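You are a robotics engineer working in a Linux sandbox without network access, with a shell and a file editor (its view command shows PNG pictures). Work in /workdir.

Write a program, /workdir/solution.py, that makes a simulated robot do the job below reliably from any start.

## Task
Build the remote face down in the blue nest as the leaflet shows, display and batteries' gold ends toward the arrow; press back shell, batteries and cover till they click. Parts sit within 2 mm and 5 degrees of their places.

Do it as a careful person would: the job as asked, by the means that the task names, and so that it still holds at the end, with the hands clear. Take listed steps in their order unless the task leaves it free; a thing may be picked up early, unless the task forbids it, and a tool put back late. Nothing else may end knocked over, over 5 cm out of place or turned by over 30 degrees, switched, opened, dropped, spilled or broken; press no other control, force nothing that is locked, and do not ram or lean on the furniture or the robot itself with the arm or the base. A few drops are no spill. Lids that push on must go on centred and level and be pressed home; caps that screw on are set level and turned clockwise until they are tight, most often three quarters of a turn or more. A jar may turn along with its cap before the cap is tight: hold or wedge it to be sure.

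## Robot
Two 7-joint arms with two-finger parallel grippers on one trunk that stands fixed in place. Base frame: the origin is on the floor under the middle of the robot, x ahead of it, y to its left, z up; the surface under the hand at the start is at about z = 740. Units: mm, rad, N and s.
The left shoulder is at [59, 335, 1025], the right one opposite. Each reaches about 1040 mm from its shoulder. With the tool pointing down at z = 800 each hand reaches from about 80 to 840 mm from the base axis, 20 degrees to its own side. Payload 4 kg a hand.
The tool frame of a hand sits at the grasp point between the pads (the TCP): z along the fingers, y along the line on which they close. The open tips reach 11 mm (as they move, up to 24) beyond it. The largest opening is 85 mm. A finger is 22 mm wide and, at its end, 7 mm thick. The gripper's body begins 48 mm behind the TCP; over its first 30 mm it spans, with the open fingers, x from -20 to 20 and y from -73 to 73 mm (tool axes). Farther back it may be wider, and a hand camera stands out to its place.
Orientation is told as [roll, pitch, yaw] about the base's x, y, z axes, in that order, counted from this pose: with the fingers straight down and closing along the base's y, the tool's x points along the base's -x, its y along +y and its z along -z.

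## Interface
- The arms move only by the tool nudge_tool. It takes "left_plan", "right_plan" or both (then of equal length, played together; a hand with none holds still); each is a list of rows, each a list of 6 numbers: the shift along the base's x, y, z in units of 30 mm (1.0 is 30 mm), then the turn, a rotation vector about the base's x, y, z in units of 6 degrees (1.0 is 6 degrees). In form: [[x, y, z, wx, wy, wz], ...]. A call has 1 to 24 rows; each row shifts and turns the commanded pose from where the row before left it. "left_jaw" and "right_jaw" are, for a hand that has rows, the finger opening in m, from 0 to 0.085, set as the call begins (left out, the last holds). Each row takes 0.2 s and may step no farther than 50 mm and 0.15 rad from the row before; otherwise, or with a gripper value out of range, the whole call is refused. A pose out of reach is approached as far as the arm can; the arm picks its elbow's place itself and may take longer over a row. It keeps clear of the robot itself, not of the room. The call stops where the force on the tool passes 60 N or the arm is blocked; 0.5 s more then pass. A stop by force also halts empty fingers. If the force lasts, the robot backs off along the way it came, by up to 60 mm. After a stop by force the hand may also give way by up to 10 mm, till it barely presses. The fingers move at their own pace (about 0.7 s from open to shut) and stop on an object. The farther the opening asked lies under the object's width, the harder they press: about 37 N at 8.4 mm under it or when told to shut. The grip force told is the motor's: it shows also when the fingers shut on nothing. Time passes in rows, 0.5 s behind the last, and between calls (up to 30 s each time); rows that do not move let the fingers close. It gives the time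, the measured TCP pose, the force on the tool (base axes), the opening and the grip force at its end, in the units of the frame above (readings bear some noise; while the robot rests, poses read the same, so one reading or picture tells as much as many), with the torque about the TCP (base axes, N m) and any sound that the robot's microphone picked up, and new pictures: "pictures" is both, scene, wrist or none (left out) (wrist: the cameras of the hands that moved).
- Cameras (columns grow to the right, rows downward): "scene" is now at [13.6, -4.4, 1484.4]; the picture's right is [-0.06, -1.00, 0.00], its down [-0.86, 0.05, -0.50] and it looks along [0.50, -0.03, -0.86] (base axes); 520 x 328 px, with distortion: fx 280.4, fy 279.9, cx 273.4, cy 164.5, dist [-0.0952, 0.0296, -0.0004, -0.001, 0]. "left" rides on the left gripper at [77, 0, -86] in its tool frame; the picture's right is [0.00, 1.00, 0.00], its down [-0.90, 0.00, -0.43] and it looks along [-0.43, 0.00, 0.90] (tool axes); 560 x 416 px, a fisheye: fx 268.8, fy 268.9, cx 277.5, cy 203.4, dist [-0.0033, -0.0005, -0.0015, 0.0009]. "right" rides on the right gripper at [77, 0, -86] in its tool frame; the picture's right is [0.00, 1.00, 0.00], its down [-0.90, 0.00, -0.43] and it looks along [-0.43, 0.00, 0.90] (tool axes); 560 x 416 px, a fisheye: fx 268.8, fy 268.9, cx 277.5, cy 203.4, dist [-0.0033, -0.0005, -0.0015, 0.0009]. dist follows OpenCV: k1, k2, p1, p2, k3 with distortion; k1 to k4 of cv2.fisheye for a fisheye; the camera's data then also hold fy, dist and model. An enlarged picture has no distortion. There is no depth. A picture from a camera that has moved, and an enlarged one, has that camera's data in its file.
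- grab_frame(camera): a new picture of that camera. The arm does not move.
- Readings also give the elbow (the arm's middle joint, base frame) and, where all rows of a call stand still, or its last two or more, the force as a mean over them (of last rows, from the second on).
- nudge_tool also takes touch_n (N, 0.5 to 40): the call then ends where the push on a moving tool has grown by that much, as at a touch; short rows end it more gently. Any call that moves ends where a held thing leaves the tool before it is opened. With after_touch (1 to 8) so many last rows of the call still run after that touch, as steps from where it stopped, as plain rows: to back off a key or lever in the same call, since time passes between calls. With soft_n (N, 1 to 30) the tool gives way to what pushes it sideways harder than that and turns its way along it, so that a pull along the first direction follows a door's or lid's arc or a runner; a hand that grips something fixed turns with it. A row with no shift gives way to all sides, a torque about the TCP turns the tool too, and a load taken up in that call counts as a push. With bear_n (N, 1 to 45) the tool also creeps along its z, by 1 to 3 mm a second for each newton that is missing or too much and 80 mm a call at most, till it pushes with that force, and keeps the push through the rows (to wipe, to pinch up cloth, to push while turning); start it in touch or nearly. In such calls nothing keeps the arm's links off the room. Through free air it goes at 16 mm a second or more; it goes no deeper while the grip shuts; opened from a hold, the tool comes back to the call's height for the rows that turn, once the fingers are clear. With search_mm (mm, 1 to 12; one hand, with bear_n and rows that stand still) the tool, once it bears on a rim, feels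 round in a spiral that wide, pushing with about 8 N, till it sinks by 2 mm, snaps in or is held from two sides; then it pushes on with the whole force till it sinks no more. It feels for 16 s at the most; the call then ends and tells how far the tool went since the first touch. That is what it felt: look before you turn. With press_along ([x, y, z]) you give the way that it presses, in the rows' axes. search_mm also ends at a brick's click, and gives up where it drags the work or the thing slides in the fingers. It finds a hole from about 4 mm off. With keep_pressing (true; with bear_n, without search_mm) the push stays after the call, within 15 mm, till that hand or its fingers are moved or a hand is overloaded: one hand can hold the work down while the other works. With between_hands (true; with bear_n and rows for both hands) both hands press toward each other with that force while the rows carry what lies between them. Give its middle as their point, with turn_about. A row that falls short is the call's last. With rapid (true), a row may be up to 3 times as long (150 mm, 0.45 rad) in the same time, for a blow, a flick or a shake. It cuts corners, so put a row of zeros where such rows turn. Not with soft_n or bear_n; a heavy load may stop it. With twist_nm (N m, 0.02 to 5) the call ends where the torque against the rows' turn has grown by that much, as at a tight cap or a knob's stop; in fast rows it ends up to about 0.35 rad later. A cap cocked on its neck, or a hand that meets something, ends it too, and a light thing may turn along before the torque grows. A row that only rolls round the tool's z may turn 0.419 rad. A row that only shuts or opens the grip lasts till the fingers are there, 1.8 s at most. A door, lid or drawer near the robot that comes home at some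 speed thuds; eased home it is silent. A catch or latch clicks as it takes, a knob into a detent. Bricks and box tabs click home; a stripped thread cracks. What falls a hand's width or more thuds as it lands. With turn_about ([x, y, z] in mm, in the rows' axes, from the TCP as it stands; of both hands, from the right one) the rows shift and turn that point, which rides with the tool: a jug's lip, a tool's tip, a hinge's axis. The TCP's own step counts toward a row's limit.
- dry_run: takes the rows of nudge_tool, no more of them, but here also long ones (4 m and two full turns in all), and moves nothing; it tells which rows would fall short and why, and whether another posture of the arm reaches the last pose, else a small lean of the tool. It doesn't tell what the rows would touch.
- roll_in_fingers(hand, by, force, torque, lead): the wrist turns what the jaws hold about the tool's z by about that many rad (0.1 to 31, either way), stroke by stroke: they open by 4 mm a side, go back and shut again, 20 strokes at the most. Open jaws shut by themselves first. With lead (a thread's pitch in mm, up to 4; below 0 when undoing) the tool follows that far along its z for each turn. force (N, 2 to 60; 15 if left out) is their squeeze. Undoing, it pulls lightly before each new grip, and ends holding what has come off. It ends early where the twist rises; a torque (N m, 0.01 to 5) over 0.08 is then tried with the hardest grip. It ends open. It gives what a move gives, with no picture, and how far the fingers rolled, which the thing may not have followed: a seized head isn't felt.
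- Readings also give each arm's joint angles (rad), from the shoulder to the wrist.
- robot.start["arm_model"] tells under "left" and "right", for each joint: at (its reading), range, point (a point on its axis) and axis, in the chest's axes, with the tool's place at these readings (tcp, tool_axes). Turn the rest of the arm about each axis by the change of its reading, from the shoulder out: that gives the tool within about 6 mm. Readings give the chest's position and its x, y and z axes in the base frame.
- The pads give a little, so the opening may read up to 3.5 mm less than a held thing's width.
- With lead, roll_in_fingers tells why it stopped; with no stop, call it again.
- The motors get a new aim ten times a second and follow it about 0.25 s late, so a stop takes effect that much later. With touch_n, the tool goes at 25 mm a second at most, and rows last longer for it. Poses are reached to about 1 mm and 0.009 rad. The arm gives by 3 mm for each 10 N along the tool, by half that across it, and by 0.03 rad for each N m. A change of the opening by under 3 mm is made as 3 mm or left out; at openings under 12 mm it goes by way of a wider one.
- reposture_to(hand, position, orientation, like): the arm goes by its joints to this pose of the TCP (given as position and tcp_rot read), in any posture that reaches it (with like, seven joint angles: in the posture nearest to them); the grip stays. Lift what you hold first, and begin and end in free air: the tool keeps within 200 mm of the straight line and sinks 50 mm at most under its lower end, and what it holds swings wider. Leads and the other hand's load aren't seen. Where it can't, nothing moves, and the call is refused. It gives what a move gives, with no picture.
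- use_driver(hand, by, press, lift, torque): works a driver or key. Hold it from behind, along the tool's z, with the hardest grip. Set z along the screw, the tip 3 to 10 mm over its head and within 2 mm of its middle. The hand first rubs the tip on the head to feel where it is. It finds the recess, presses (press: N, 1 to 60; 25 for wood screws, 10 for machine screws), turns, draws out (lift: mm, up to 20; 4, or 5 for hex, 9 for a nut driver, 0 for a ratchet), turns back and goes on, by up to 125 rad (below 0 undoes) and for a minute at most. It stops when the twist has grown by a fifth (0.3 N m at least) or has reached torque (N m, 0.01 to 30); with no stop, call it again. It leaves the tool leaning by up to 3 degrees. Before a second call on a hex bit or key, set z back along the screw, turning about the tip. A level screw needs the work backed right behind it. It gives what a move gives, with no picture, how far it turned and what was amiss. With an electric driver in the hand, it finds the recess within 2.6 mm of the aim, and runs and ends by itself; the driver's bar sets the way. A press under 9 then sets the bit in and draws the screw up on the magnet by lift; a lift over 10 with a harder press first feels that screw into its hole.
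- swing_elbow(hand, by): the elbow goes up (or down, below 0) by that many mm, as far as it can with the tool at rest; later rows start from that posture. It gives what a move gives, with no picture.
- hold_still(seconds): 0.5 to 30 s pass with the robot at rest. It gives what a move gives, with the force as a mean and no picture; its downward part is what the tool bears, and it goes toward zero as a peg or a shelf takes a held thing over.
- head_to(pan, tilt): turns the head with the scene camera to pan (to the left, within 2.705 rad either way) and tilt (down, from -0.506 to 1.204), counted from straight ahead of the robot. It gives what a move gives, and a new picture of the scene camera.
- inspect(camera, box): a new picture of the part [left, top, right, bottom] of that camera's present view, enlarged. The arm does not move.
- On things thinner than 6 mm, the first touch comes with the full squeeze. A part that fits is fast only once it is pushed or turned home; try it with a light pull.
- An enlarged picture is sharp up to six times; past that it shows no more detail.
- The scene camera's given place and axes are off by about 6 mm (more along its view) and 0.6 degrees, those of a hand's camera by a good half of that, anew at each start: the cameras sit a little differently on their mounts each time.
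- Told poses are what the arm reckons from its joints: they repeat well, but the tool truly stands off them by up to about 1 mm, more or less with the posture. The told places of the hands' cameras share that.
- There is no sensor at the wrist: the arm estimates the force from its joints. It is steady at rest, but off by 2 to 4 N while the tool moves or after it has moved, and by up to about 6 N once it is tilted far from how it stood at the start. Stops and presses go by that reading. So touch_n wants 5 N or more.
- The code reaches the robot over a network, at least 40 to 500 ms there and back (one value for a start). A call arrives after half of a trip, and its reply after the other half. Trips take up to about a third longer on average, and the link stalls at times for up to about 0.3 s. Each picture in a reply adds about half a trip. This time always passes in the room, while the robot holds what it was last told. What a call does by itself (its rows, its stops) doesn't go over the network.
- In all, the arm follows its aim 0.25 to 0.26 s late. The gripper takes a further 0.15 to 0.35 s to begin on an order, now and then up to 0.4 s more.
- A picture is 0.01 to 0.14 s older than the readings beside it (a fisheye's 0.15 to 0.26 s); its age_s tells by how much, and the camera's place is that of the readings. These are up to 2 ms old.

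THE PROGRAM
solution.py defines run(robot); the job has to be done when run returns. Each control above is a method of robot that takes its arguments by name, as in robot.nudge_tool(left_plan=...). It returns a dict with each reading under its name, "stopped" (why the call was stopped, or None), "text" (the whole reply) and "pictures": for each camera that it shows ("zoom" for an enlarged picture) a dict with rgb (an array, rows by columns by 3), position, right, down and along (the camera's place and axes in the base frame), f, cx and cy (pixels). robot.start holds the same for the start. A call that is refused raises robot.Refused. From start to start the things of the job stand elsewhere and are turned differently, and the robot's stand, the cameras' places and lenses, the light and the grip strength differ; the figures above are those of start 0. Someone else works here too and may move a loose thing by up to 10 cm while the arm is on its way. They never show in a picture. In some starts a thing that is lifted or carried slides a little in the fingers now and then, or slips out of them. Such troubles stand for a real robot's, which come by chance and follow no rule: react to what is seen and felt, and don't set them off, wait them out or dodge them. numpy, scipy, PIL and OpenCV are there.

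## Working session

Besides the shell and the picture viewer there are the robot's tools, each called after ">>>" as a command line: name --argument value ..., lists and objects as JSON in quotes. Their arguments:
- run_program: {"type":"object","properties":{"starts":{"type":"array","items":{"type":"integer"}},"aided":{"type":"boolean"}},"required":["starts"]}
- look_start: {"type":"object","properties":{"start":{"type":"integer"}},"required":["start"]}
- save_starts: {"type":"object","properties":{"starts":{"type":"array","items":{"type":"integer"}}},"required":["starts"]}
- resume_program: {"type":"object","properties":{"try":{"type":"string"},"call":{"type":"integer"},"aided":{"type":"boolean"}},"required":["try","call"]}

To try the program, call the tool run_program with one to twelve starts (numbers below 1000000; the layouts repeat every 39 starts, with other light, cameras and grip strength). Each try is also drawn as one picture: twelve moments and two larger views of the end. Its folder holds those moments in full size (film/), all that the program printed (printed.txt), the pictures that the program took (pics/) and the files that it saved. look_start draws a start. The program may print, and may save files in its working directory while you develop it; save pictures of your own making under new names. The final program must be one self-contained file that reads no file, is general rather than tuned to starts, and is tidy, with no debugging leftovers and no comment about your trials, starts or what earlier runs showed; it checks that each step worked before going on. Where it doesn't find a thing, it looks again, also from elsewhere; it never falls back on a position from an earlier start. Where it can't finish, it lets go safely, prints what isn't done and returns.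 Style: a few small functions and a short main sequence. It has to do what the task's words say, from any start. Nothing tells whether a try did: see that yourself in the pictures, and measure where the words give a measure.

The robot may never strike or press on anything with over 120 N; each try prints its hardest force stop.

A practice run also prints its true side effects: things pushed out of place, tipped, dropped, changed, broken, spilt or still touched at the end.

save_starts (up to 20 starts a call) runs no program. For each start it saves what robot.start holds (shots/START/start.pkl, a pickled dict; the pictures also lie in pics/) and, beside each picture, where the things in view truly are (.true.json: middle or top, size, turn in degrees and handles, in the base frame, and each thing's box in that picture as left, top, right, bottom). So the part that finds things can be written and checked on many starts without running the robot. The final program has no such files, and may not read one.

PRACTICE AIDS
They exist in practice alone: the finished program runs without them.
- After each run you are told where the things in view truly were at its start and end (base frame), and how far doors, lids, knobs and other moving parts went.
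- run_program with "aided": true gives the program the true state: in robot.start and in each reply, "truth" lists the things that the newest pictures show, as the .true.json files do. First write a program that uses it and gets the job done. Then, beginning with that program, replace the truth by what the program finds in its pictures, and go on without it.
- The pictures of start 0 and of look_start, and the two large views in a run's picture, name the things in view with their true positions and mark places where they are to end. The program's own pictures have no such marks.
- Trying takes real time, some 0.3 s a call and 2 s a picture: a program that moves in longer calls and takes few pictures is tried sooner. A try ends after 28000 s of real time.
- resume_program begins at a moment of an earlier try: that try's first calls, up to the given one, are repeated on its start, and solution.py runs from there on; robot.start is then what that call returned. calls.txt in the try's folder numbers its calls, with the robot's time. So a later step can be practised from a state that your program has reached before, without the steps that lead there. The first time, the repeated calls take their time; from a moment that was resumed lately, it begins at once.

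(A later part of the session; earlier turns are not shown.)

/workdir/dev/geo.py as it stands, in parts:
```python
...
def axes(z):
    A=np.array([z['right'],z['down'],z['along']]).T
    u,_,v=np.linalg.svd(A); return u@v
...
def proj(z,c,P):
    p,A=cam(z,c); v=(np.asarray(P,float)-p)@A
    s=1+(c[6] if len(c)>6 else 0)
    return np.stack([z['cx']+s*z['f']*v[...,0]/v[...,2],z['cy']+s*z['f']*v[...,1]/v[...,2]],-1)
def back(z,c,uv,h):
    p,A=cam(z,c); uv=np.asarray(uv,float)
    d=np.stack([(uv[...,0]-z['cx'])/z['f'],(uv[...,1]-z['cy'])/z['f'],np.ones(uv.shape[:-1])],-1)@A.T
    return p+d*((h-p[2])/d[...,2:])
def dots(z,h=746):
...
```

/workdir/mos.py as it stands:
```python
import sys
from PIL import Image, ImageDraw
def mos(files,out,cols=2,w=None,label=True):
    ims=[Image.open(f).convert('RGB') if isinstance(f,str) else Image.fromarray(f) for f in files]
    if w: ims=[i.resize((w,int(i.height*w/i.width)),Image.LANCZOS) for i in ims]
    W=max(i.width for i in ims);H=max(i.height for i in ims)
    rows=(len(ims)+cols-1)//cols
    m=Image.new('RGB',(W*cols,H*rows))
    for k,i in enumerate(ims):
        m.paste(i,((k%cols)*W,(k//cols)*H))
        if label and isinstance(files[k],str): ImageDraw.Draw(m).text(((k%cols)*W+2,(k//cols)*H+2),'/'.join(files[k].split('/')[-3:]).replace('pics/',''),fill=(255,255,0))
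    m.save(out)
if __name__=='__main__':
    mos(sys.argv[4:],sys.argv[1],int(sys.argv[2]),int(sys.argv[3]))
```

View /tmp/m.png

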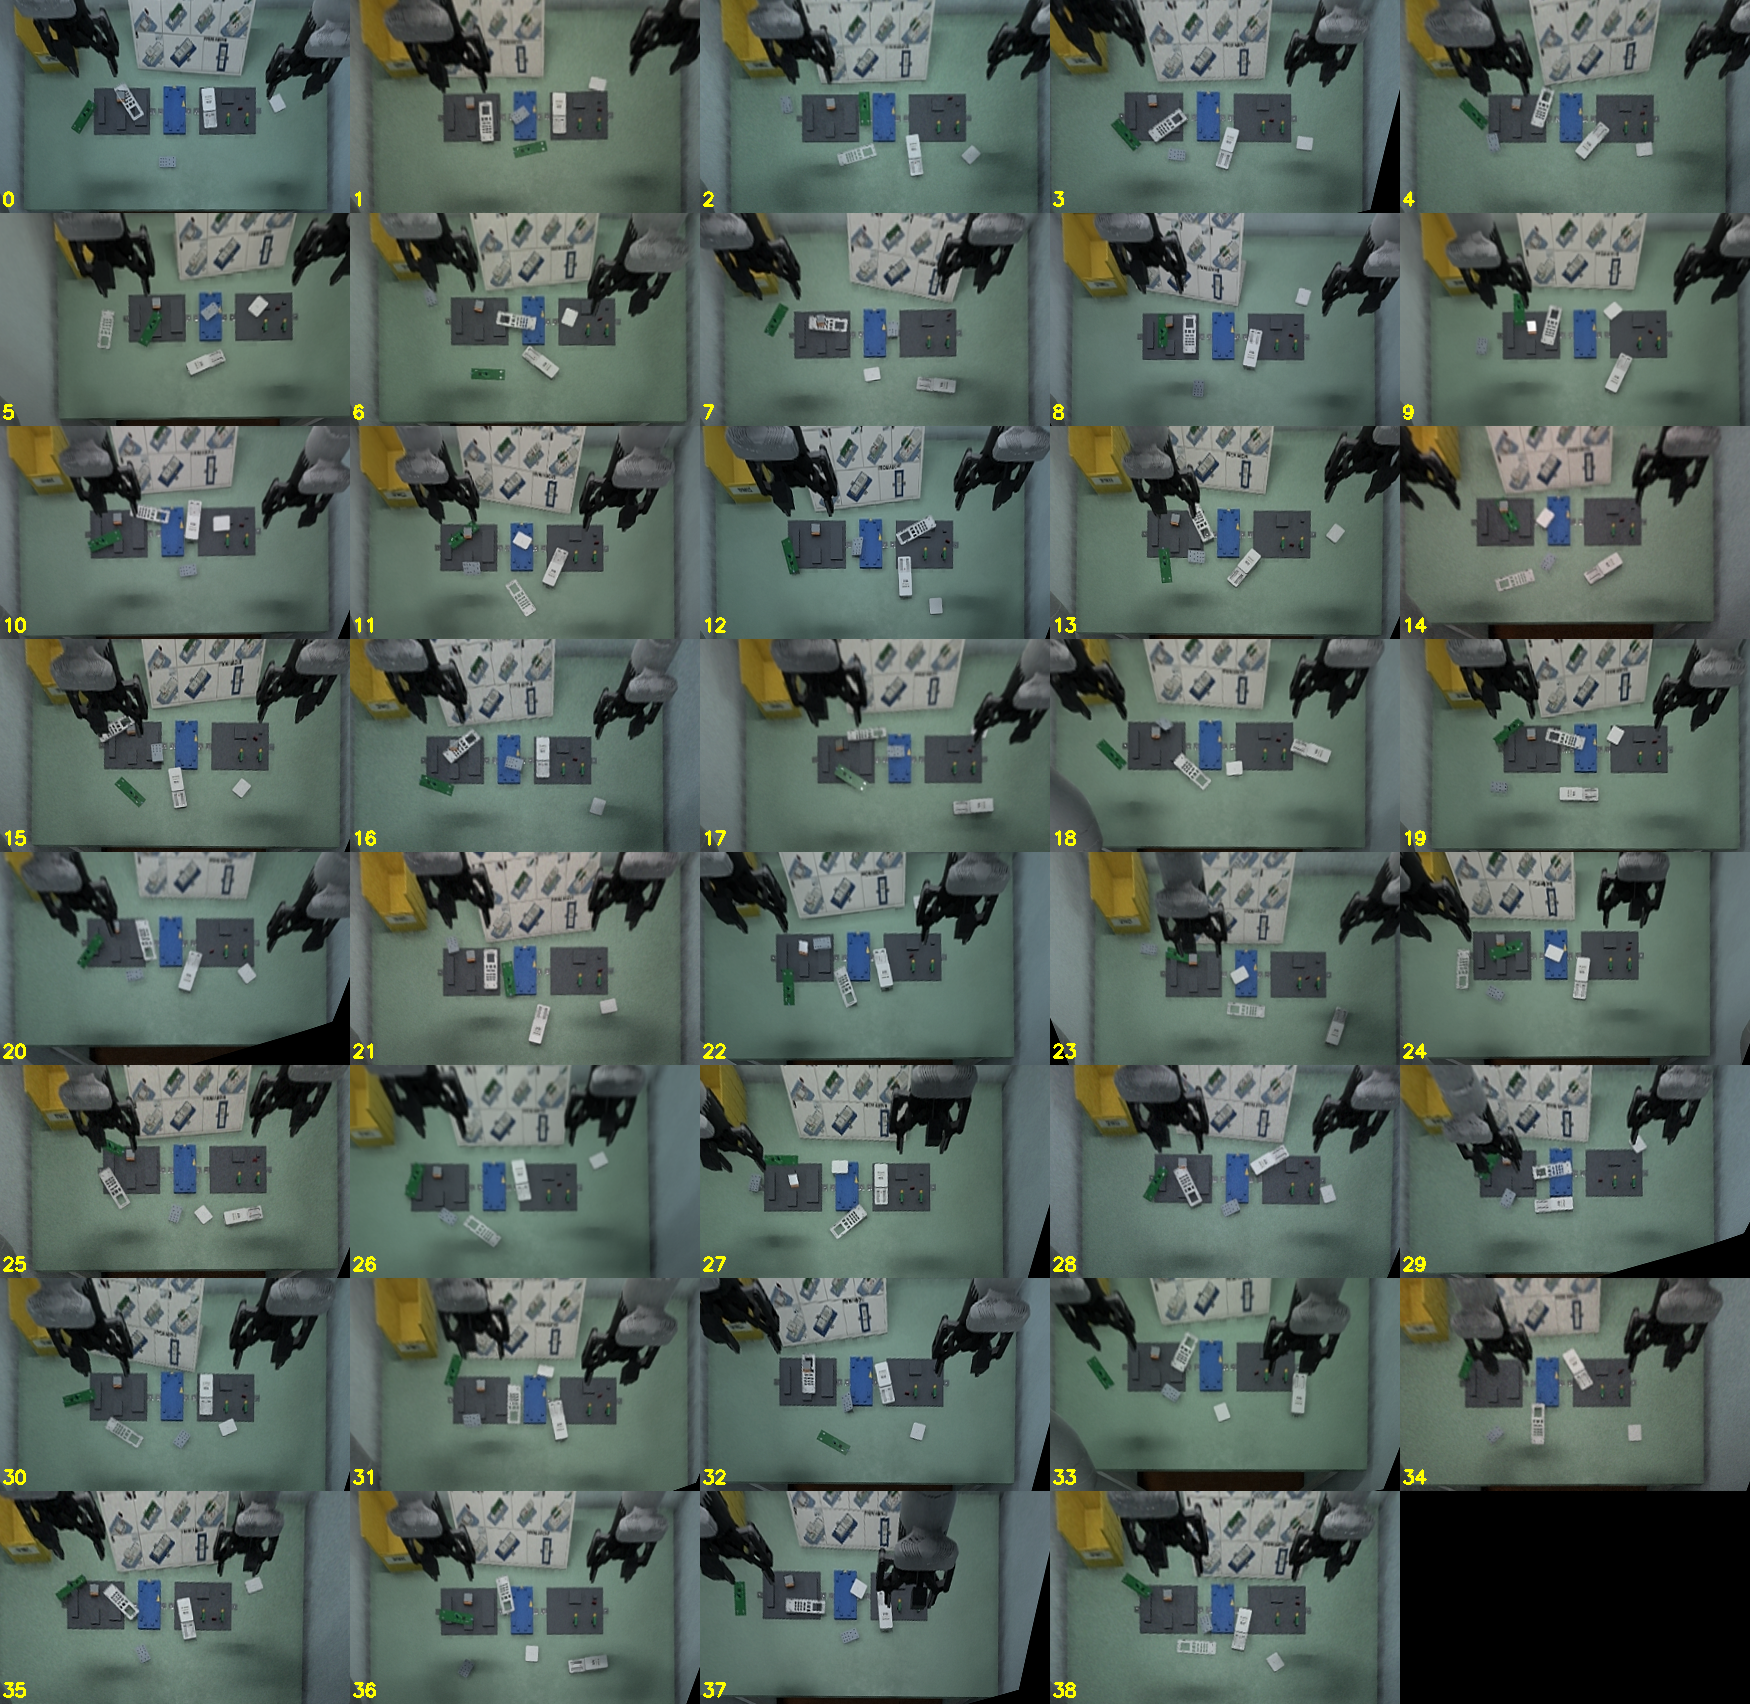

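```bash
cd /workdir
cat >> dev/geo.py <<'E'
KD=np.array([[x,y] for x,ys in [(24.7,(-15.18,0,15.18)),(8.2,(-9,9)),(-5.3,(-12.78,0,12.78)),(-16.1,(-12.78,0,12.78)),(-26.9,(-12.78,0,12.78))] for y in ys])
def rz(deg): return Rot.from_euler('z',deg,degrees=True).as_matrix()
def calib_key(V,centre,yaw,top):
    K3=np.c_[KD,np.zeros(14)]; obs=[]
    for z in V:
        uv=dots(z)
        if len(uv)<10: continue
        P=back(z,np.zeros(6),uv,top); M=K3@rz(yaw+90).T+[centre[0],centre[1],top]
        best=max(((np.linalg.norm((P-(p-m))[:,None]-M[None],axis=2).min(1)<2).sum(),tuple(p-m)) for p in P for m in M)
        D=np.linalg.norm((P-best[1])[:,None]-M[None],axis=2); ok=D.min(1)<2
        if ok.sum()>=10: obs.append((z,uv[ok],D.argmin(1)[ok]))
    def res(x):
        M=K3@Rot.from_rotvec(x[9:12]).as_matrix().T@rz(yaw+90).T+x[6:9]
        return np.concatenate([(proj(z,x[:6],M[i])-uv).ravel()*np.linalg.norm(M[0]-z['position'])/z['f'] for z,uv,i in obs]+[[(x[8]-top)*3]])
    o=least_squares(res,np.r_[np.zeros(6),centre[:2],top,0,0,0],x_scale='jac')
    print(len(obs),'views c',o.x[:3].round(2),np.degrees(o.x[3:6]).round(3),o.x[6:9].round(2),np.degrees(o.x[9:]).round(2),'rms',o.fun.std().round(3))
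    return o.x[:6]
def ortho(z,c,o,yaw,h,box,s=8,grid=5,gain=None):
    x0,x1,y0,y1=box
    X,Y=np.meshgrid(np.arange(x0,x1,1/s),np.arange(y1,y0,-1/s))
    P=np.stack([X,Y,np.zeros_like(X)],-1)@rz(yaw).T+[o[0],o[1],h]
    im=cv2.remap(z['rgb'],proj(z,c,P).astype(np.float32),None,cv2.INTER_CUBIC)
    im=np.clip(im*(gain or 230/np.percentile(im,99)),0,255).astype(np.uint8)
    if grid:
        for x in np.arange(np.ceil(x0/grid)*grid,x1,grid):
            for y in np.arange(np.ceil(y0/grid)*grid,y1,grid):
                cv2.circle(im,(int(round((x-x0)*s)),int(round((y1-y)*s))),1,(255,0,0),-1)
                if x%10==0: cv2.putText(im,str(int(x)),(int((x-x0)*s)-8,10),0,0.35,(255,255,0),1)
                if y%10==0: cv2.putText(im,str(int(y)),(0,int((y1-y)*s)+3),0,0.35,(255,255,0),1)
    return im
E
python3 - <<'E'
import sys; sys.path.insert(0,'dev')
from geo import *
from mos import mos
np.set_printoptions(suppress=True,linewidth=200)
C={}
L=pickle.load(open(f'runs/008_start14/log.pkl','rb'))
C[14,'left']=c=calib_key([z for z in L if z['tag']=='key'],[563,153],-121,746)
mos([ortho(L[2],c,[492,287],107,742,(0,80,-28,28),10),ortho(L[4],c,[492,287],107,742,(-80,0,-28,28),10),L[3]['rgb'],L[15]['rgb'],L[5]['rgb'],L[17]['rgb']],'/tmp/m.png',2)
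L=pickle.load(open(f'runs/008_start15/log.pkl','rb'))
for h in('left','right'): C[15,h]=calib_key([z for z in L if z['tag']=='key' and z['hand']==h],[634,125],96,758)
L=pickle.load(open(f'runs/007_start0/log.pkl','rb'))
for h in('left','right'): C[0,h]=calib_key([z for z in L if z['tag']=='key' and z['hand']==h],[466,88],180,746)
pickle.dump(C,open('dev/cal.pkl','wb'))
E
```

```text
7 views c [-1.39 -0.49  6.94] [-0.013  0.096 -0.137] [562.67 152.82 746.06] [-0.01 -0.03 -0.08] rms 0.238
4 views c [-9.04 -1.24  2.3 ] [ 0.125  4.928 -9.319] [634.25 125.24 758.  ] [-0.25  0.12 10.39] rms 0.079
3 views c [-2.08  5.92 -1.93] [ 0.644  0.555 -0.404] [633.21 125.71 758.  ] [-0.48  0.2   0.64] rms 0.07
10 views c [-0.34  2.16  5.73] [ 0.015 -0.348 -0.112] [465.67  88.13 746.06] [ 0.04 -0.06  0.09] rms 0.161
10 views c [3.69 3.36 1.3 ] [ 0.039 -0.26  -0.28 ] [466.08  87.88 746.11] [ 0.02 -0.04 -0.06] rms 0.336
```

View /tmp/m.png

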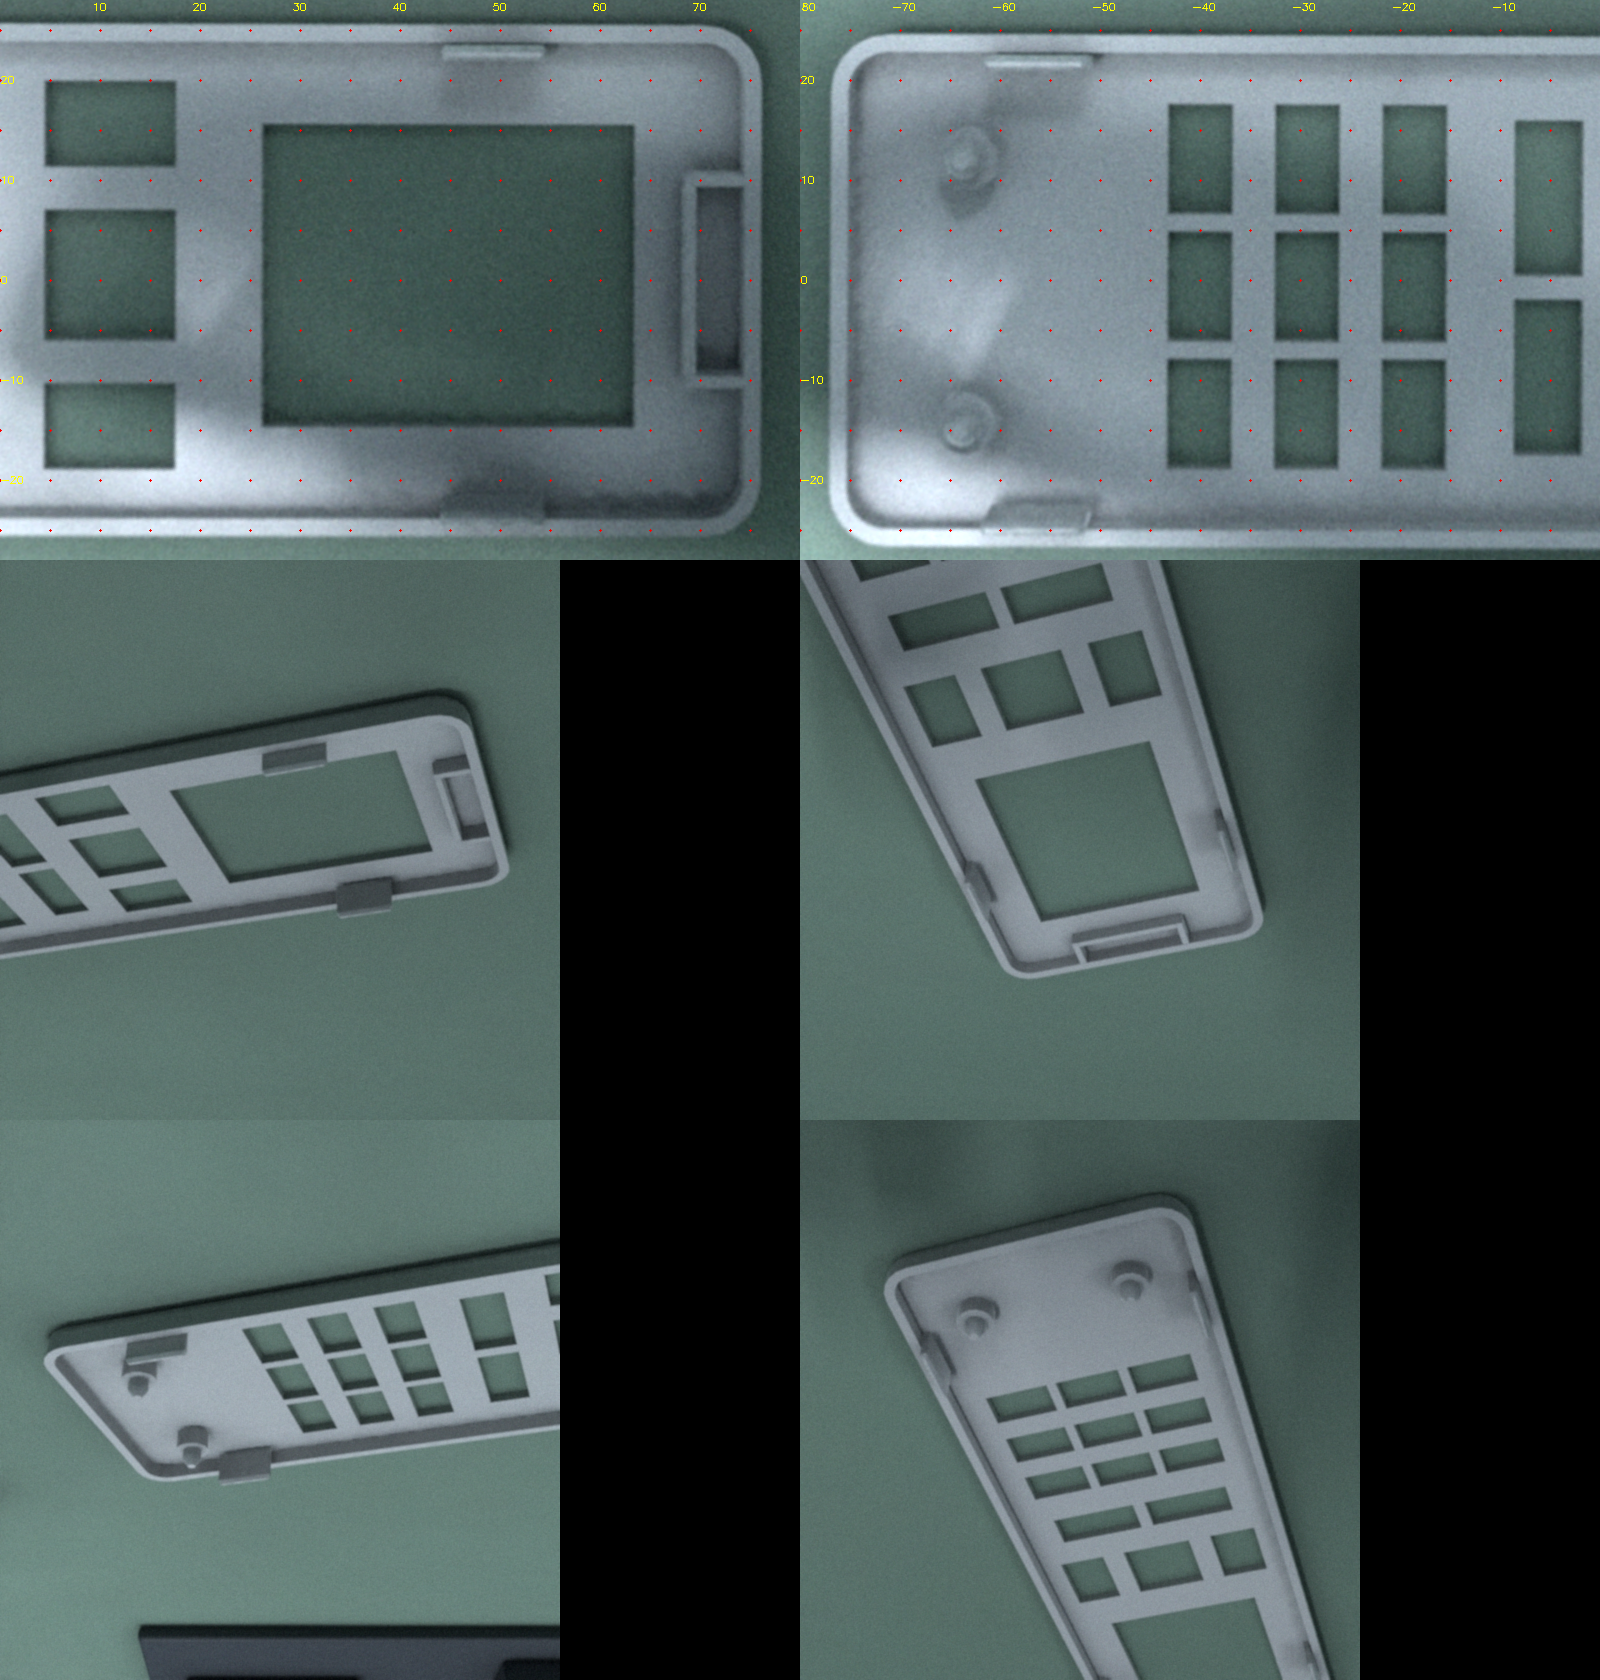

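```bash
cd /workdir; cat >> dev/geo.py <<'E'
def loop(pts,z,sign,step=1.5,closed=True):
    pts=np.array(pts,float); out=[]
    for a,b in zip(pts,np.roll(pts,-1,0)) if closed else zip(pts[:-1],pts[1:]):
        n=step if isinstance(step,int) else max(1,int(np.linalg.norm(b-a)/step)); t=(b-a)/np.linalg.norm(b-a)
        for s in (np.arange(n)+.5)/n: out.append([*(a+(b-a)*s),z,t[0],t[1],0,sign])
    return np.array(out)
def rect(x0,x1,y0,y1,z,sign,r=0.6,n=(8,8),sides='sEnW'):
    o=[]
    if 's' in sides:o.append(loop([(x0+r,y0),(x1-r,y0)],z,sign,n[0],False))
    if 'E' in sides:o.append(loop([(x1,y0+r),(x1,y1-r)],z,sign,n[1],False))
    if 'n' in sides:o.append(loop([(x1-r,y1),(x0+r,y1)],z,sign,n[0],False))
    if 'W' in sides:o.append(loop([(x0,y1-r),(x0,y0+r)],z,sign,n[1],False))
    return np.vstack(o)
def circ(x,y,r,z,sign,n=8):
    a=np.arange(n)*2*np.pi/n
    return np.c_[x+r*np.cos(a),y+r*np.sin(a),np.full(n,z),-np.sin(a),np.cos(a),np.zeros(n),np.full(n,sign)]
def logim(z):
    if 'L' not in z: z['L']=cv2.GaussianBlur(np.sqrt(z['rgb'].astype(np.float32)+4),(0,0),1.0)
    return z['L']
def seek(z,c,P,Tn,sign,rad):
    uv=proj(z,c,P); t=proj(z,c,P+Tn*.5)-uv; t/=np.linalg.norm(t,axis=1)[:,None]
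    n=np.c_[t[:,1],-t[:,0]]   # toward the inside for a ccw loop seen from above
    sc=z['f']/((P-z['position'])@axes(z)[:,2])
    R=int(np.ceil(rad*np.median(sc)))+2; k=np.arange(-R,R+1)
    g=0
    for o in(-2,0,2):
        q=(uv[:,None]+n[:,None]*k[None,:,None]+o*t[:,None]).astype(np.float32)
        g=g+cv2.remap(logim(z),q,None,cv2.INTER_LINEAR,borderMode=cv2.BORDER_REPLICATE)
    g=(g[:,2:]-g[:,:-2])/3
    s=np.where(sign[:,None]!=0,g.mean(2)*sign[:,None]*1.7,np.linalg.norm(g,axis=2))
    kk=k[1:-1]; peak=np.zeros_like(s); peak[:,1:-1]=np.where((s[:,1:-1]>=s[:,2:])&(s[:,1:-1]>=s[:,:-2]),s[:,1:-1],0)
    j=np.argmax(peak*np.exp(-.5*(kk/R)**2*2),1).clip(1,len(kk)-2); i=np.arange(len(P))
    a,b,d=s[i,j-1],s[i,j],s[i,j+1]; off=kk[j]+np.clip(.5*(a-d)/np.minimum(a-2*b+d,-1e-6),-.5,.5)
    H,W=z['rgb'].shape[:2]
    ok=(uv[:,0]>3)&(uv[:,0]<W-3)&(uv[:,1]>3)&(uv[:,1]<H-3)&(peak[i,j]>.15)
    return uv+n*off[:,None],n,ok*np.minimum(1,peak[i,j]/.6).clip(0)**.5/sc
def efit(model,x0,V,radii=(3,2,1,.6,.6),prior=None,verbose=True):
    # model(x) -> (edges in base frame, camera correction)
    x=np.array(x0,float); x0=x.copy()
    for rad in radii:
        E,c=model(x); M=[seek(z,c,E[:,:3],E[:,3:6],E[:,6],rad) for z in V]
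        def res(x):
            E,c=model(x)
            r=[(((proj(z,c,E[:,:3])-m)*n).sum(1)*w)[w>0] for z,(m,n,w) in zip(V,M)]
            return np.concatenate(r+[(x-x0)*(0.02 if prior is None else np.array(prior))])
        o=least_squares(res,x,loss='cauchy',f_scale=rad/4,x_scale='jac',max_nfev=15); x=o.x
    if verbose: print('n',len(o.fun),'med',np.median(abs(o.fun)).round(3),'inl',(abs(o.fun)<.25).mean().round(2))
    return x
def place(E,o,yaw,tx=0,ty=0):
    R=rz(yaw)@Rot.from_euler('xy',[tx,ty],degrees=True).as_matrix()
    return np.c_[E[:,:3]@R.T+o,E[:,3:6]@R.T,E[:,6]]
def draw(z,c,E):
    im=np.clip(z['rgb']*(230/np.percentile(z['rgb'],99)),0,255).astype(np.uint8)
    for u in proj(z,c,E[:,:3]): cv2.circle(im,(int(round(u[0]*16)),int(round(u[1]*16))),12,(255,0,0),-1,cv2.LINE_AA,4)
    return im
E
python3 - <<'E'
import sys; sys.path.insert(0,'dev')
from geo import *
from mos import mos
np.set_printoptions(suppress=True,linewidth=200,precision=2)
C=pickle.load(open('dev/cal.pkl','rb'))
def keym(d): return np.vstack([circ(x,y,d[0],0,-1) for x,y in KD]+[rect(d[1],d[2],-d[3],d[3],0,0,3)])
for run,s,h,cen,yaw in [('007_start0',0,'left',[466,88,746],270),('007_start0',0,'right',[466,88,746],270),('008_start14',14,'left',[563,153,746],-31),('008_start15',15,'left',[634,125,758],186),('008_start15',15,'right',[634,125,758],186)]:
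    L=pickle.load(open(f'runs/{run}/log.pkl','rb')); V=[z for z in L if z['tag']=='key' and z['hand']==h]
    V=[z for z in V if 50<proj(z,np.zeros(6),cen)[0]<500 and 50<proj(z,np.zeros(6),cen)[1]<500]
    # coarse start from the dots
    o=[]
    for z in V:
        uv=dots(z)
        if len(uv)==14: o.append(axes(z).T@(np.array(cen)+rz(yaw)@[*KD.mean(0),0]-back(z,np.zeros(6),uv,cen[2]).mean(0)))
    c0=np.r_[np.mean(o,0),0,0,0] if s==15 else C[s,h]
    def m(x): return place(keym(x[10:]),x[6:9],x[9]),x[:6]*[1,1,1,.01,.01,.01]
    x=efit(m,np.r_[c0*[1,1,1,100,100,100],cen,yaw,2,-33.5,33.5,21],V,(5,4,3,2,1,.6,.6),prior=[.02]*3+[.3]*3+[.02,.02,10,.02,.1,.1,.1,.1])
    print(s,h,len(V),x); C[s,h]=m(x)[1]
pickle.dump(C,open('dev/cal.pkl','wb'))
c=C[15,'left']
mos([ortho(L[6],c,[500,45],10,757,(0,80,-28,28),10),ortho(L[8],c,[500,45],10,751,(-80,0,-28,28),10),ortho(L[2],c,[488,233],227,741.6,(-5,75,-28,28),10),ortho(L[4],c,[488,233],227,741.6,(-75,5,-28,28),10)],'/tmp/m.png',2)
mos([L[i]['rgb'] for i in (9,18,16,12,40,42)],'/tmp/m2.png',3)
E
```

```text
n 1454 med 0.064 inl 0.87
0 left 10 [ -0.65   2.1    5.49  -0.06  -0.47  -0.17 465.72  88.12 746.19 270.1    1.94 -33.32  33.76  21.32]
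n 1364 med 0.09 inl 0.86
0 right 10 [  4.26   5.35   0.44   0.75  -0.79  -0.23 465.84  87.7  747.35 269.77   1.94 -33.31  33.61  21.24]
n 1134 med 0.088 inl 0.82
14 left 8 [ -0.63   0.32   6.21   0.19  -0.16  -0.18 562.7  152.8  746.8  -31.2    1.82 -33.36  33.76  21.27]
n 734 med 0.066 inl 0.93
15 left 5 [ -1.87  -2.2    2.15   0.19   0.45  -0.18 634.37 125.19 758.   186.12   1.92 -33.28  33.67  21.24]
n 734 med 0.099 inl 0.88
15 right 5 [ -1.13   4.47  -2.58   0.25   0.3    0.26 633.86 125.77 758.   186.02   1.93 -33.38  33.83  21.38]
```

View /tmp/m.png

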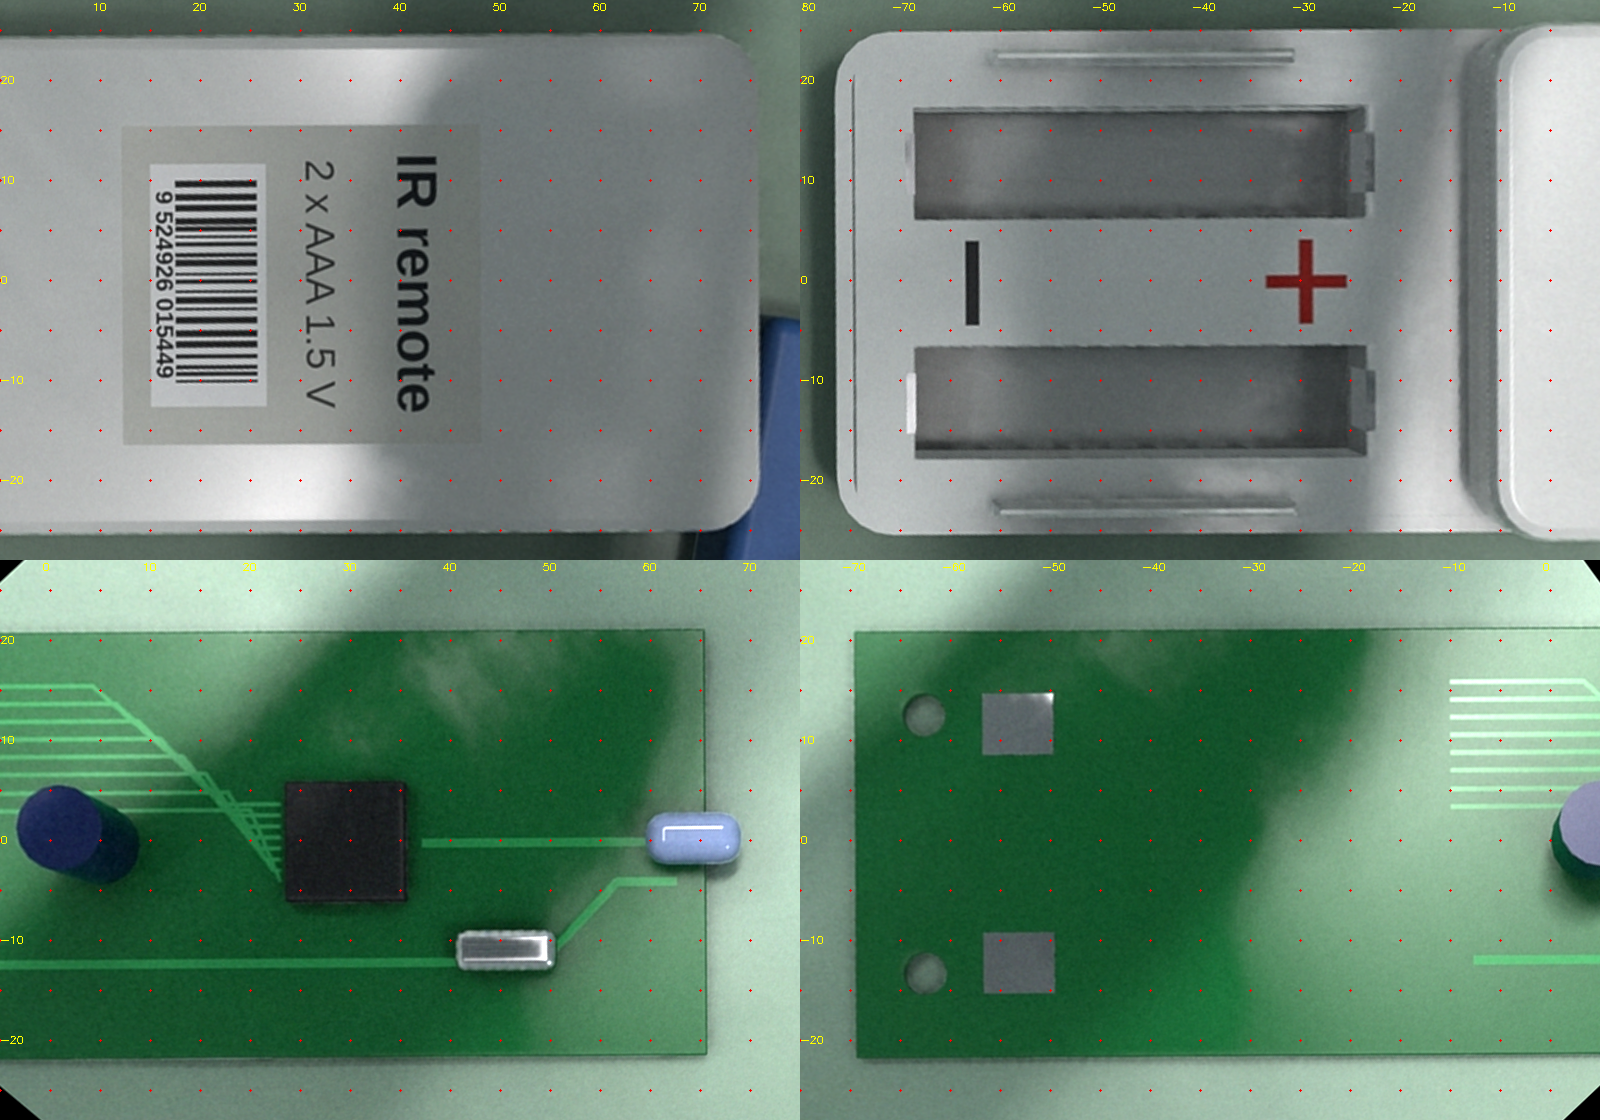

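View /tmp/m2.png

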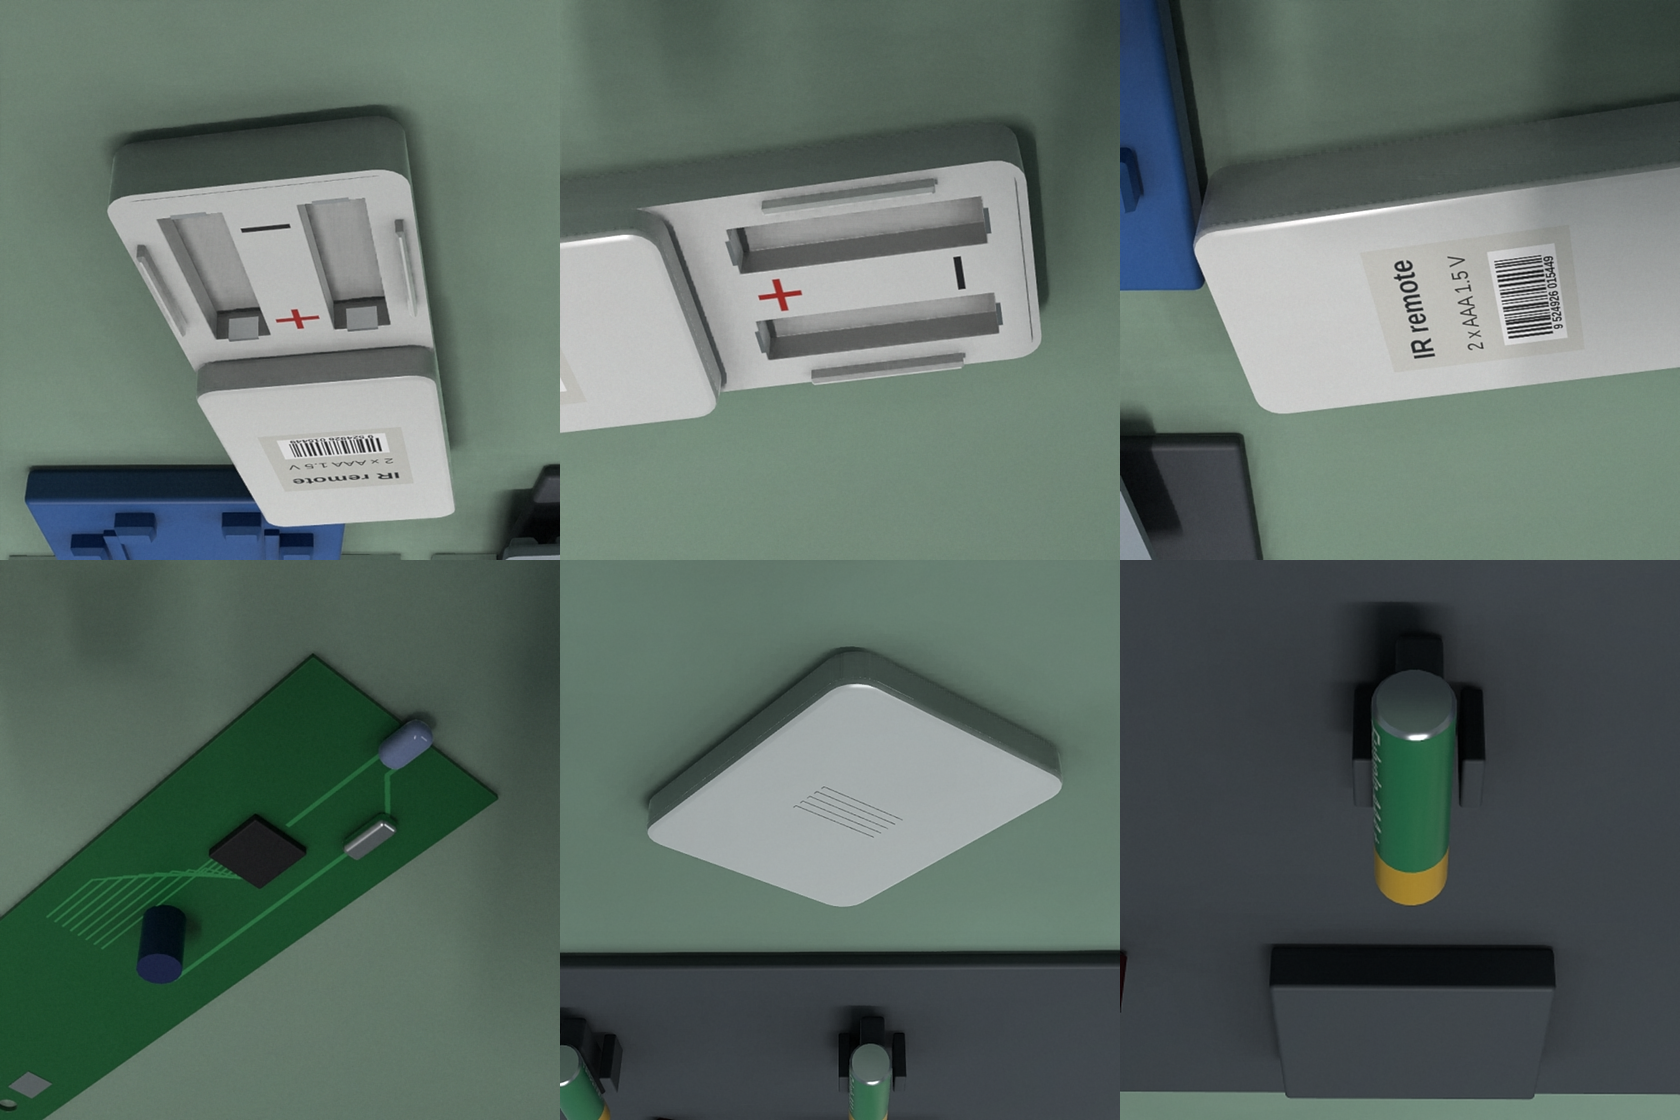

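```bash
cd /workdir; cat > dev/fitdims.py <<'E'
import sys; sys.path.insert(0,'dev')
from geo import *
from mos import mos
np.set_printoptions(suppress=True,linewidth=200,precision=2)
C=pickle.load(open('dev/cal.pkl','rb'))
def load(run,tag,h): return [z for z in pickle.load(open(f'runs/{run}/log.pkl','rb')) if z['tag']==tag and z['hand']==h]
def run(name,V,c0,o,yaw,shape,D,radii=(2,1.5,1,.6,.5,.5),free_c=True):
    V=[z for z in V if np.linalg.norm(z['position'][:2]-np.array(o[:2]))<230]
    keys=list(D)
    def m(x):
        d=type('D',(),dict(zip(keys,x[9:])))
        return place(shape(d),[x[6],x[7],o[2]],x[8]),c0+x[:6]*[1,1,1,.01,.01,.01]
    x=efit(m,np.r_[np.zeros(6),o[:2],yaw,list(D.values())],V,radii,prior=[.5,.5,3,2,2,2]+[.02]*(3+len(D)))
    print(name,len(V),x[:9],{k:round(float(v),2) for k,v in zip(keys,x[9:])})
    E,c=m(x); return [draw(z,c,E) for z in V],x,c
def front(d):
    E=[rect(-d.L,d.L,-d.W,d.W,d.h,1,5,(30,10)),rect(-d.L+d.t,d.L-d.t,-d.W+d.t,d.W-d.t,d.h,-1,5,(30,10)),rect(d.w0,d.w1,-d.ww,d.ww,d.f,-1,1,(10,10))]
    E+=[rect(d.a0,d.a1,-d.aw,d.aw,d.f,-1,1,(3,3)),rect(d.a0,d.a1,d.a2,d.a3,d.f,-1,1,(3,3)),rect(d.a0,d.a1,-d.a3,-d.a2,d.f,-1,1,(3,3))]
    E+=[rect(d.b0,d.b1,d.b2,d.b3,d.f,-1,1,(3,3)),rect(d.b0,d.b1,-d.b3,-d.b2,d.f,-1,1,(3,3))]
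    for i in range(3):
        for j in(-1,0,1): E.append(rect(d.c0-i*d.p-d.cl,d.c0-i*d.p+d.cl,j*d.q-d.cw,j*d.q+d.cw,d.f,-1,1,(2,3)))
    E.append(rect(d.s0,d.s1,-d.sw,d.sw,d.sh,-1,1,(2,8),'snW'))
    E.append(rect(d.s0-d.st,d.s1,-d.sw-d.st,d.sw+d.st,d.sh,1,1,(2,8),'snW'))
    return np.vstack(E)
def backs(d):
    E=[rect(-d.L,-14,-d.W,d.W,d.h,1,5,(14,10),'snW'),rect(d.x0,d.L-d.e,-d.W+d.e,d.W-d.e,d.H,1,5,(16,10))]
    E+=[rect(d.b0,d.b1,d.b2,d.b3,d.h,-1,1,(10,3),'sn'),rect(d.b0,d.b1,-d.b3,-d.b2,d.h,-1,1,(10,3),'sn')]
    for s in(1,-1):
      for a,b in((d.b2+.4,d.b2+2),(d.b3-2,d.b3-.4)):
        a,b=sorted((s*a,s*b)); E.append(rect(d.b0,d.b1,a,b,d.h,-1,0,(1,2),'EW'))
    E+=[rect(d.m-.65,d.m+.65,-d.ml,d.ml,d.h,-1,.3,(1,5)),rect(d.p-.65,d.p+.65,-d.ml,d.ml,d.h,-1,.3,(1,4)),rect(d.p-d.ml,d.p+d.ml,-.65,.65,d.h,-1,.3,(4,1))]
    E+=[rect(d.l0,d.l1,-d.lw,d.lw,d.lh,0,1,(8,8)),rect(d.k0,d.k1,-d.kw,d.kw,d.lh,1,1,(4,8))]
    return np.vstack(E)
def pcb(d):
    E=[rect(d.x0,d.x1,-d.W,d.W,d.h,0,1,(30,10)),rect(d.c-d.cw,d.c+d.cw,-d.cw,d.cw,d.ch,0,1,(5,5))]
    for s in(1,-1): E+=[circ(d.hx,s*d.hy,d.hr,d.h,0),rect(d.p0,d.p1,s*d.py-3,s*d.py+3,d.h,0,1,(3,3))]
    E+=[circ(d.k,0,d.kr,d.kh,0,12),rect(-6,40,d.t-.45,d.t+.45,d.h,1,0,(12,1),'sn'),rect(38,58,-.45,.45,d.h,1,0,(6,1),'sn')]
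    return np.vstack(E)
def disp(d):
    return np.vstack([rect(-d.L,d.L,-d.W,d.W,d.h,0,2),rect(d.s0,d.s1,-d.sw,d.sw,d.h2,0,1),rect(d.o0,d.o1,-d.ow,d.ow,d.h2,0,1,(2,8))])
def cover(d): return rect(-d.L,d.L,-d.W,d.W,d.h,1,5,(14,12))
def nest(d):
    E=[rect(d.x0,d.x1,-d.W,d.W,d.h,0,3,(30,14)),loop([(d.a0,-d.aw),(d.a1,0),(d.a0,d.aw)],d.h2,1,5),loop([(d.b0,d.by-d.bw),(d.b1,d.by),(d.b0,d.by+d.bw)],d.h2,1,6)]
    for s in(1,-1):
        for t in(1,-1):
            E.append(rect(*sorted((s*d.e0,s*d.e1)),*sorted((t*d.e2,t*d.e3)),d.H,1,1.5,(3,3)))
            E.append(rect(*sorted((s*d.f0,s*d.f1)),*sorted((t*d.f2,t*d.f3)),d.H,1,1.5,(5,3)))
        E.append(rect(-45,45,*sorted((s*d.r0,s*d.r1)),d.rh,1,0,(12,1),'sn'))
    return np.vstack(E)
if __name__=='__main__':
  I=[]
  im,x,c=run('front',load('008_start14','front','left'),C[14,'left'],[492,287,740],107,front,dict(L=76.5,W=25,h=4.5,t=1.6,f=1.5,w0=26.3,w1=63.3,ww=15,a0=4.5,a1=17.5,aw=6.5,a2=11,a3=19.5,b0=-8.6,b1=-1.8,b2=1.2,b3=16.7,c0=-18.5,p=10.8,cl=3.2,q=12.8,cw=5.5,s0=69.8,s1=74.3,sw=9.4,sh=4.5,st=1.2)); I+=im[1:2]
  im,x,c=run('back',load('008_start15','back','left'),C[15,'left'],[500,45,740],10,backs,dict(L=76.5,W=25,h=11,x0=-10,e=.5,H=17,b0=-68.5,b1=-23.5,b2=6.3,b3=17.6,m=-62.8,p=-29.5,ml=4.1,l0=12.2,l1=48.2,lw=16,lh=17,k0=15,k1=26.6,kw=12.1)); I+=im[3:4]
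  im,x,c=run('pcb',load('008_start15','pcb','left'),C[15,'left'],[488,233,740],227,pcb,dict(x0=-69.5,x1=65.5,W=21.3,h=1.6,c=29.5,cw=6,ch=3,hx=-62.5,hy=12.9,hr=2.1,p0=-56.8,p1=-49.7,py=12,k=4.5,kr=4,kh=12,t=-12)); I+=im[1:2]
  im,x,c=run('display',load('008_start14','display','left')[:3],C[14,'left'],[775,325,752],0,disp,dict(L=22,W=19,h=4.5,h2=4.5,s0=-13,s1=18.5,sw=16,o0=-20.5,o1=-15.5,ow=15)); I+=im[0:1]
  V=load('008_start15','cover','right')[:6]
  im,x,c=run('cover',V,C[15,'right'],[506,-211,740],-39,cover,dict(L=31,W=24.5,h=6)); 
  I.append(ortho(V[1],c,x[6:8],x[8],746,(-35,35,-35,35),8))
  im,x,c=run('nest',load('007_start0','nest','left'),C[0,'left'],[675,50,740],0,nest,dict(x0=-92,x1=92,W=41,h=8,h2=8,a0=85,a1=92,aw=7,b0=11,b1=38,by=-35,bw=5,e0=77.5,e1=85,e2=9.5,e3=18,f0=48,f1=66,f2=26,f3=33,H=13,r0=20,r1=23.5,rh=9),(4,3,2,1.5,1,.6,.5)); I+=im[4:5]
  mos(I,'/tmp/m.png',3)
E
python3 dev/fitdims.py
```

```text
n 3268 med 0.083 inl 0.79
front 15 [ -0.97  -1.81  -0.17  -0.19   0.41  -0.07 491.95 286.21 106.74] {'L': 77.13, 'W': 25.52, 'h': 3.32, 't': 1.82, 'f': 0.74, 'w0': 27.03, 'w1': 64.64, 'ww': 15.3, 'a0': 5.07, 'a1': 18.25, 'aw': 6.59, 'a2': 10.95, 'a3': 19.61, 'b0': -8.36, 'b1': -1.52, 'b2': 1.21, 'b3': 16.88, 'c0': -18.53, 'p': 10.88, 'cl': 3.22, 'q': 12.86, 'cw': 5.51, 's0': 70.61, 's1': 74.31, 'sw': 9.44, 'sh': 3.17, 'st': 1.21}
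n 2176 med 0.097 inl 0.88
back 16 [  0.86  -0.06  -0.02  -0.17  -0.58   0.26 500.29  44.69  10.  ] {'L': 76.52, 'W': 25.31, 'h': 10.61, 'x0': -12.82, 'e': 0.47, 'H': 16.79, 'b0': -68.66, 'b1': -23.28, 'b2': 6.28, 'b3': 17.66, 'm': -62.81, 'p': -29.34, 'ml': 4.16, 'l0': 12.11, 'l1': 48.01, 'lw': 15.96, 'lh': 17.21, 'k0': 14.97, 'k1': 26.59, 'kw': 12.14}
n 1928 med 0.088 inl 0.85
pcb 16 [  0.71  -0.66  -0.01  -0.43  -0.53   0.34 488.06 233.17 227.05] {'x0': -69.54, 'x1': 65.44, 'W': 21.45, 'h': 1.16, 'c': 29.6, 'cw': 6.06, 'ch': 2.71, 'hx': -62.39, 'hy': 12.9, 'hr': 1.95, 'p0': -56.71, 'p1': -49.58, 'py': 11.99, 'k': 4.56, 'kr': 3.96, 'kh': 12.1, 't': -11.98}
n 254 med 0.027 inl 0.94
display 3 [  0.07   1.38   0.     1.12  -0.51   0.93 774.28 324.68  -0.75] {'L': 20.57, 'W': 19.43, 'h': 3.34, 'h2': 6.34, 's0': -13.01, 's1': 20.16, 'sw': 16.01, 'o0': -20.16, 'o1': -14.99, 'ow': 15.0}
n 324 med 0.042 inl 0.92
cover 6 [  -0.03   -1.74    0.     -1.12    0.06    0.03  506.06 -210.74  -38.89] {'L': 31.27, 'W': 25.05, 'h': 6.38}
n 899 med 0.164 inl 0.6
nest 6 [ -0.18  -0.16  -0.    -0.06   0.07   0.31 676.11  49.73   0.01] {'x0': -96.14, 'x1': 93.42, 'W': 38.37, 'h': 8.94, 'h2': 6.77, 'a0': 87.38, 'a1': 87.7, 'aw': 12.22, 'b0': 9.14, 'b1': -6812.7, 'by': -34.15, 'bw': -2.21, 'e0': 81.44, 'e1': 86.79, 'e2': 10.36, 'e3': 19.7, 'f0': 43.63, 'f1': 64.72, 'f2': 25.76, 'f3': 35.59, 'H': 12.02, 'r0': 16.16, 'r1': 30.71, 'rh': 10.77}
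```

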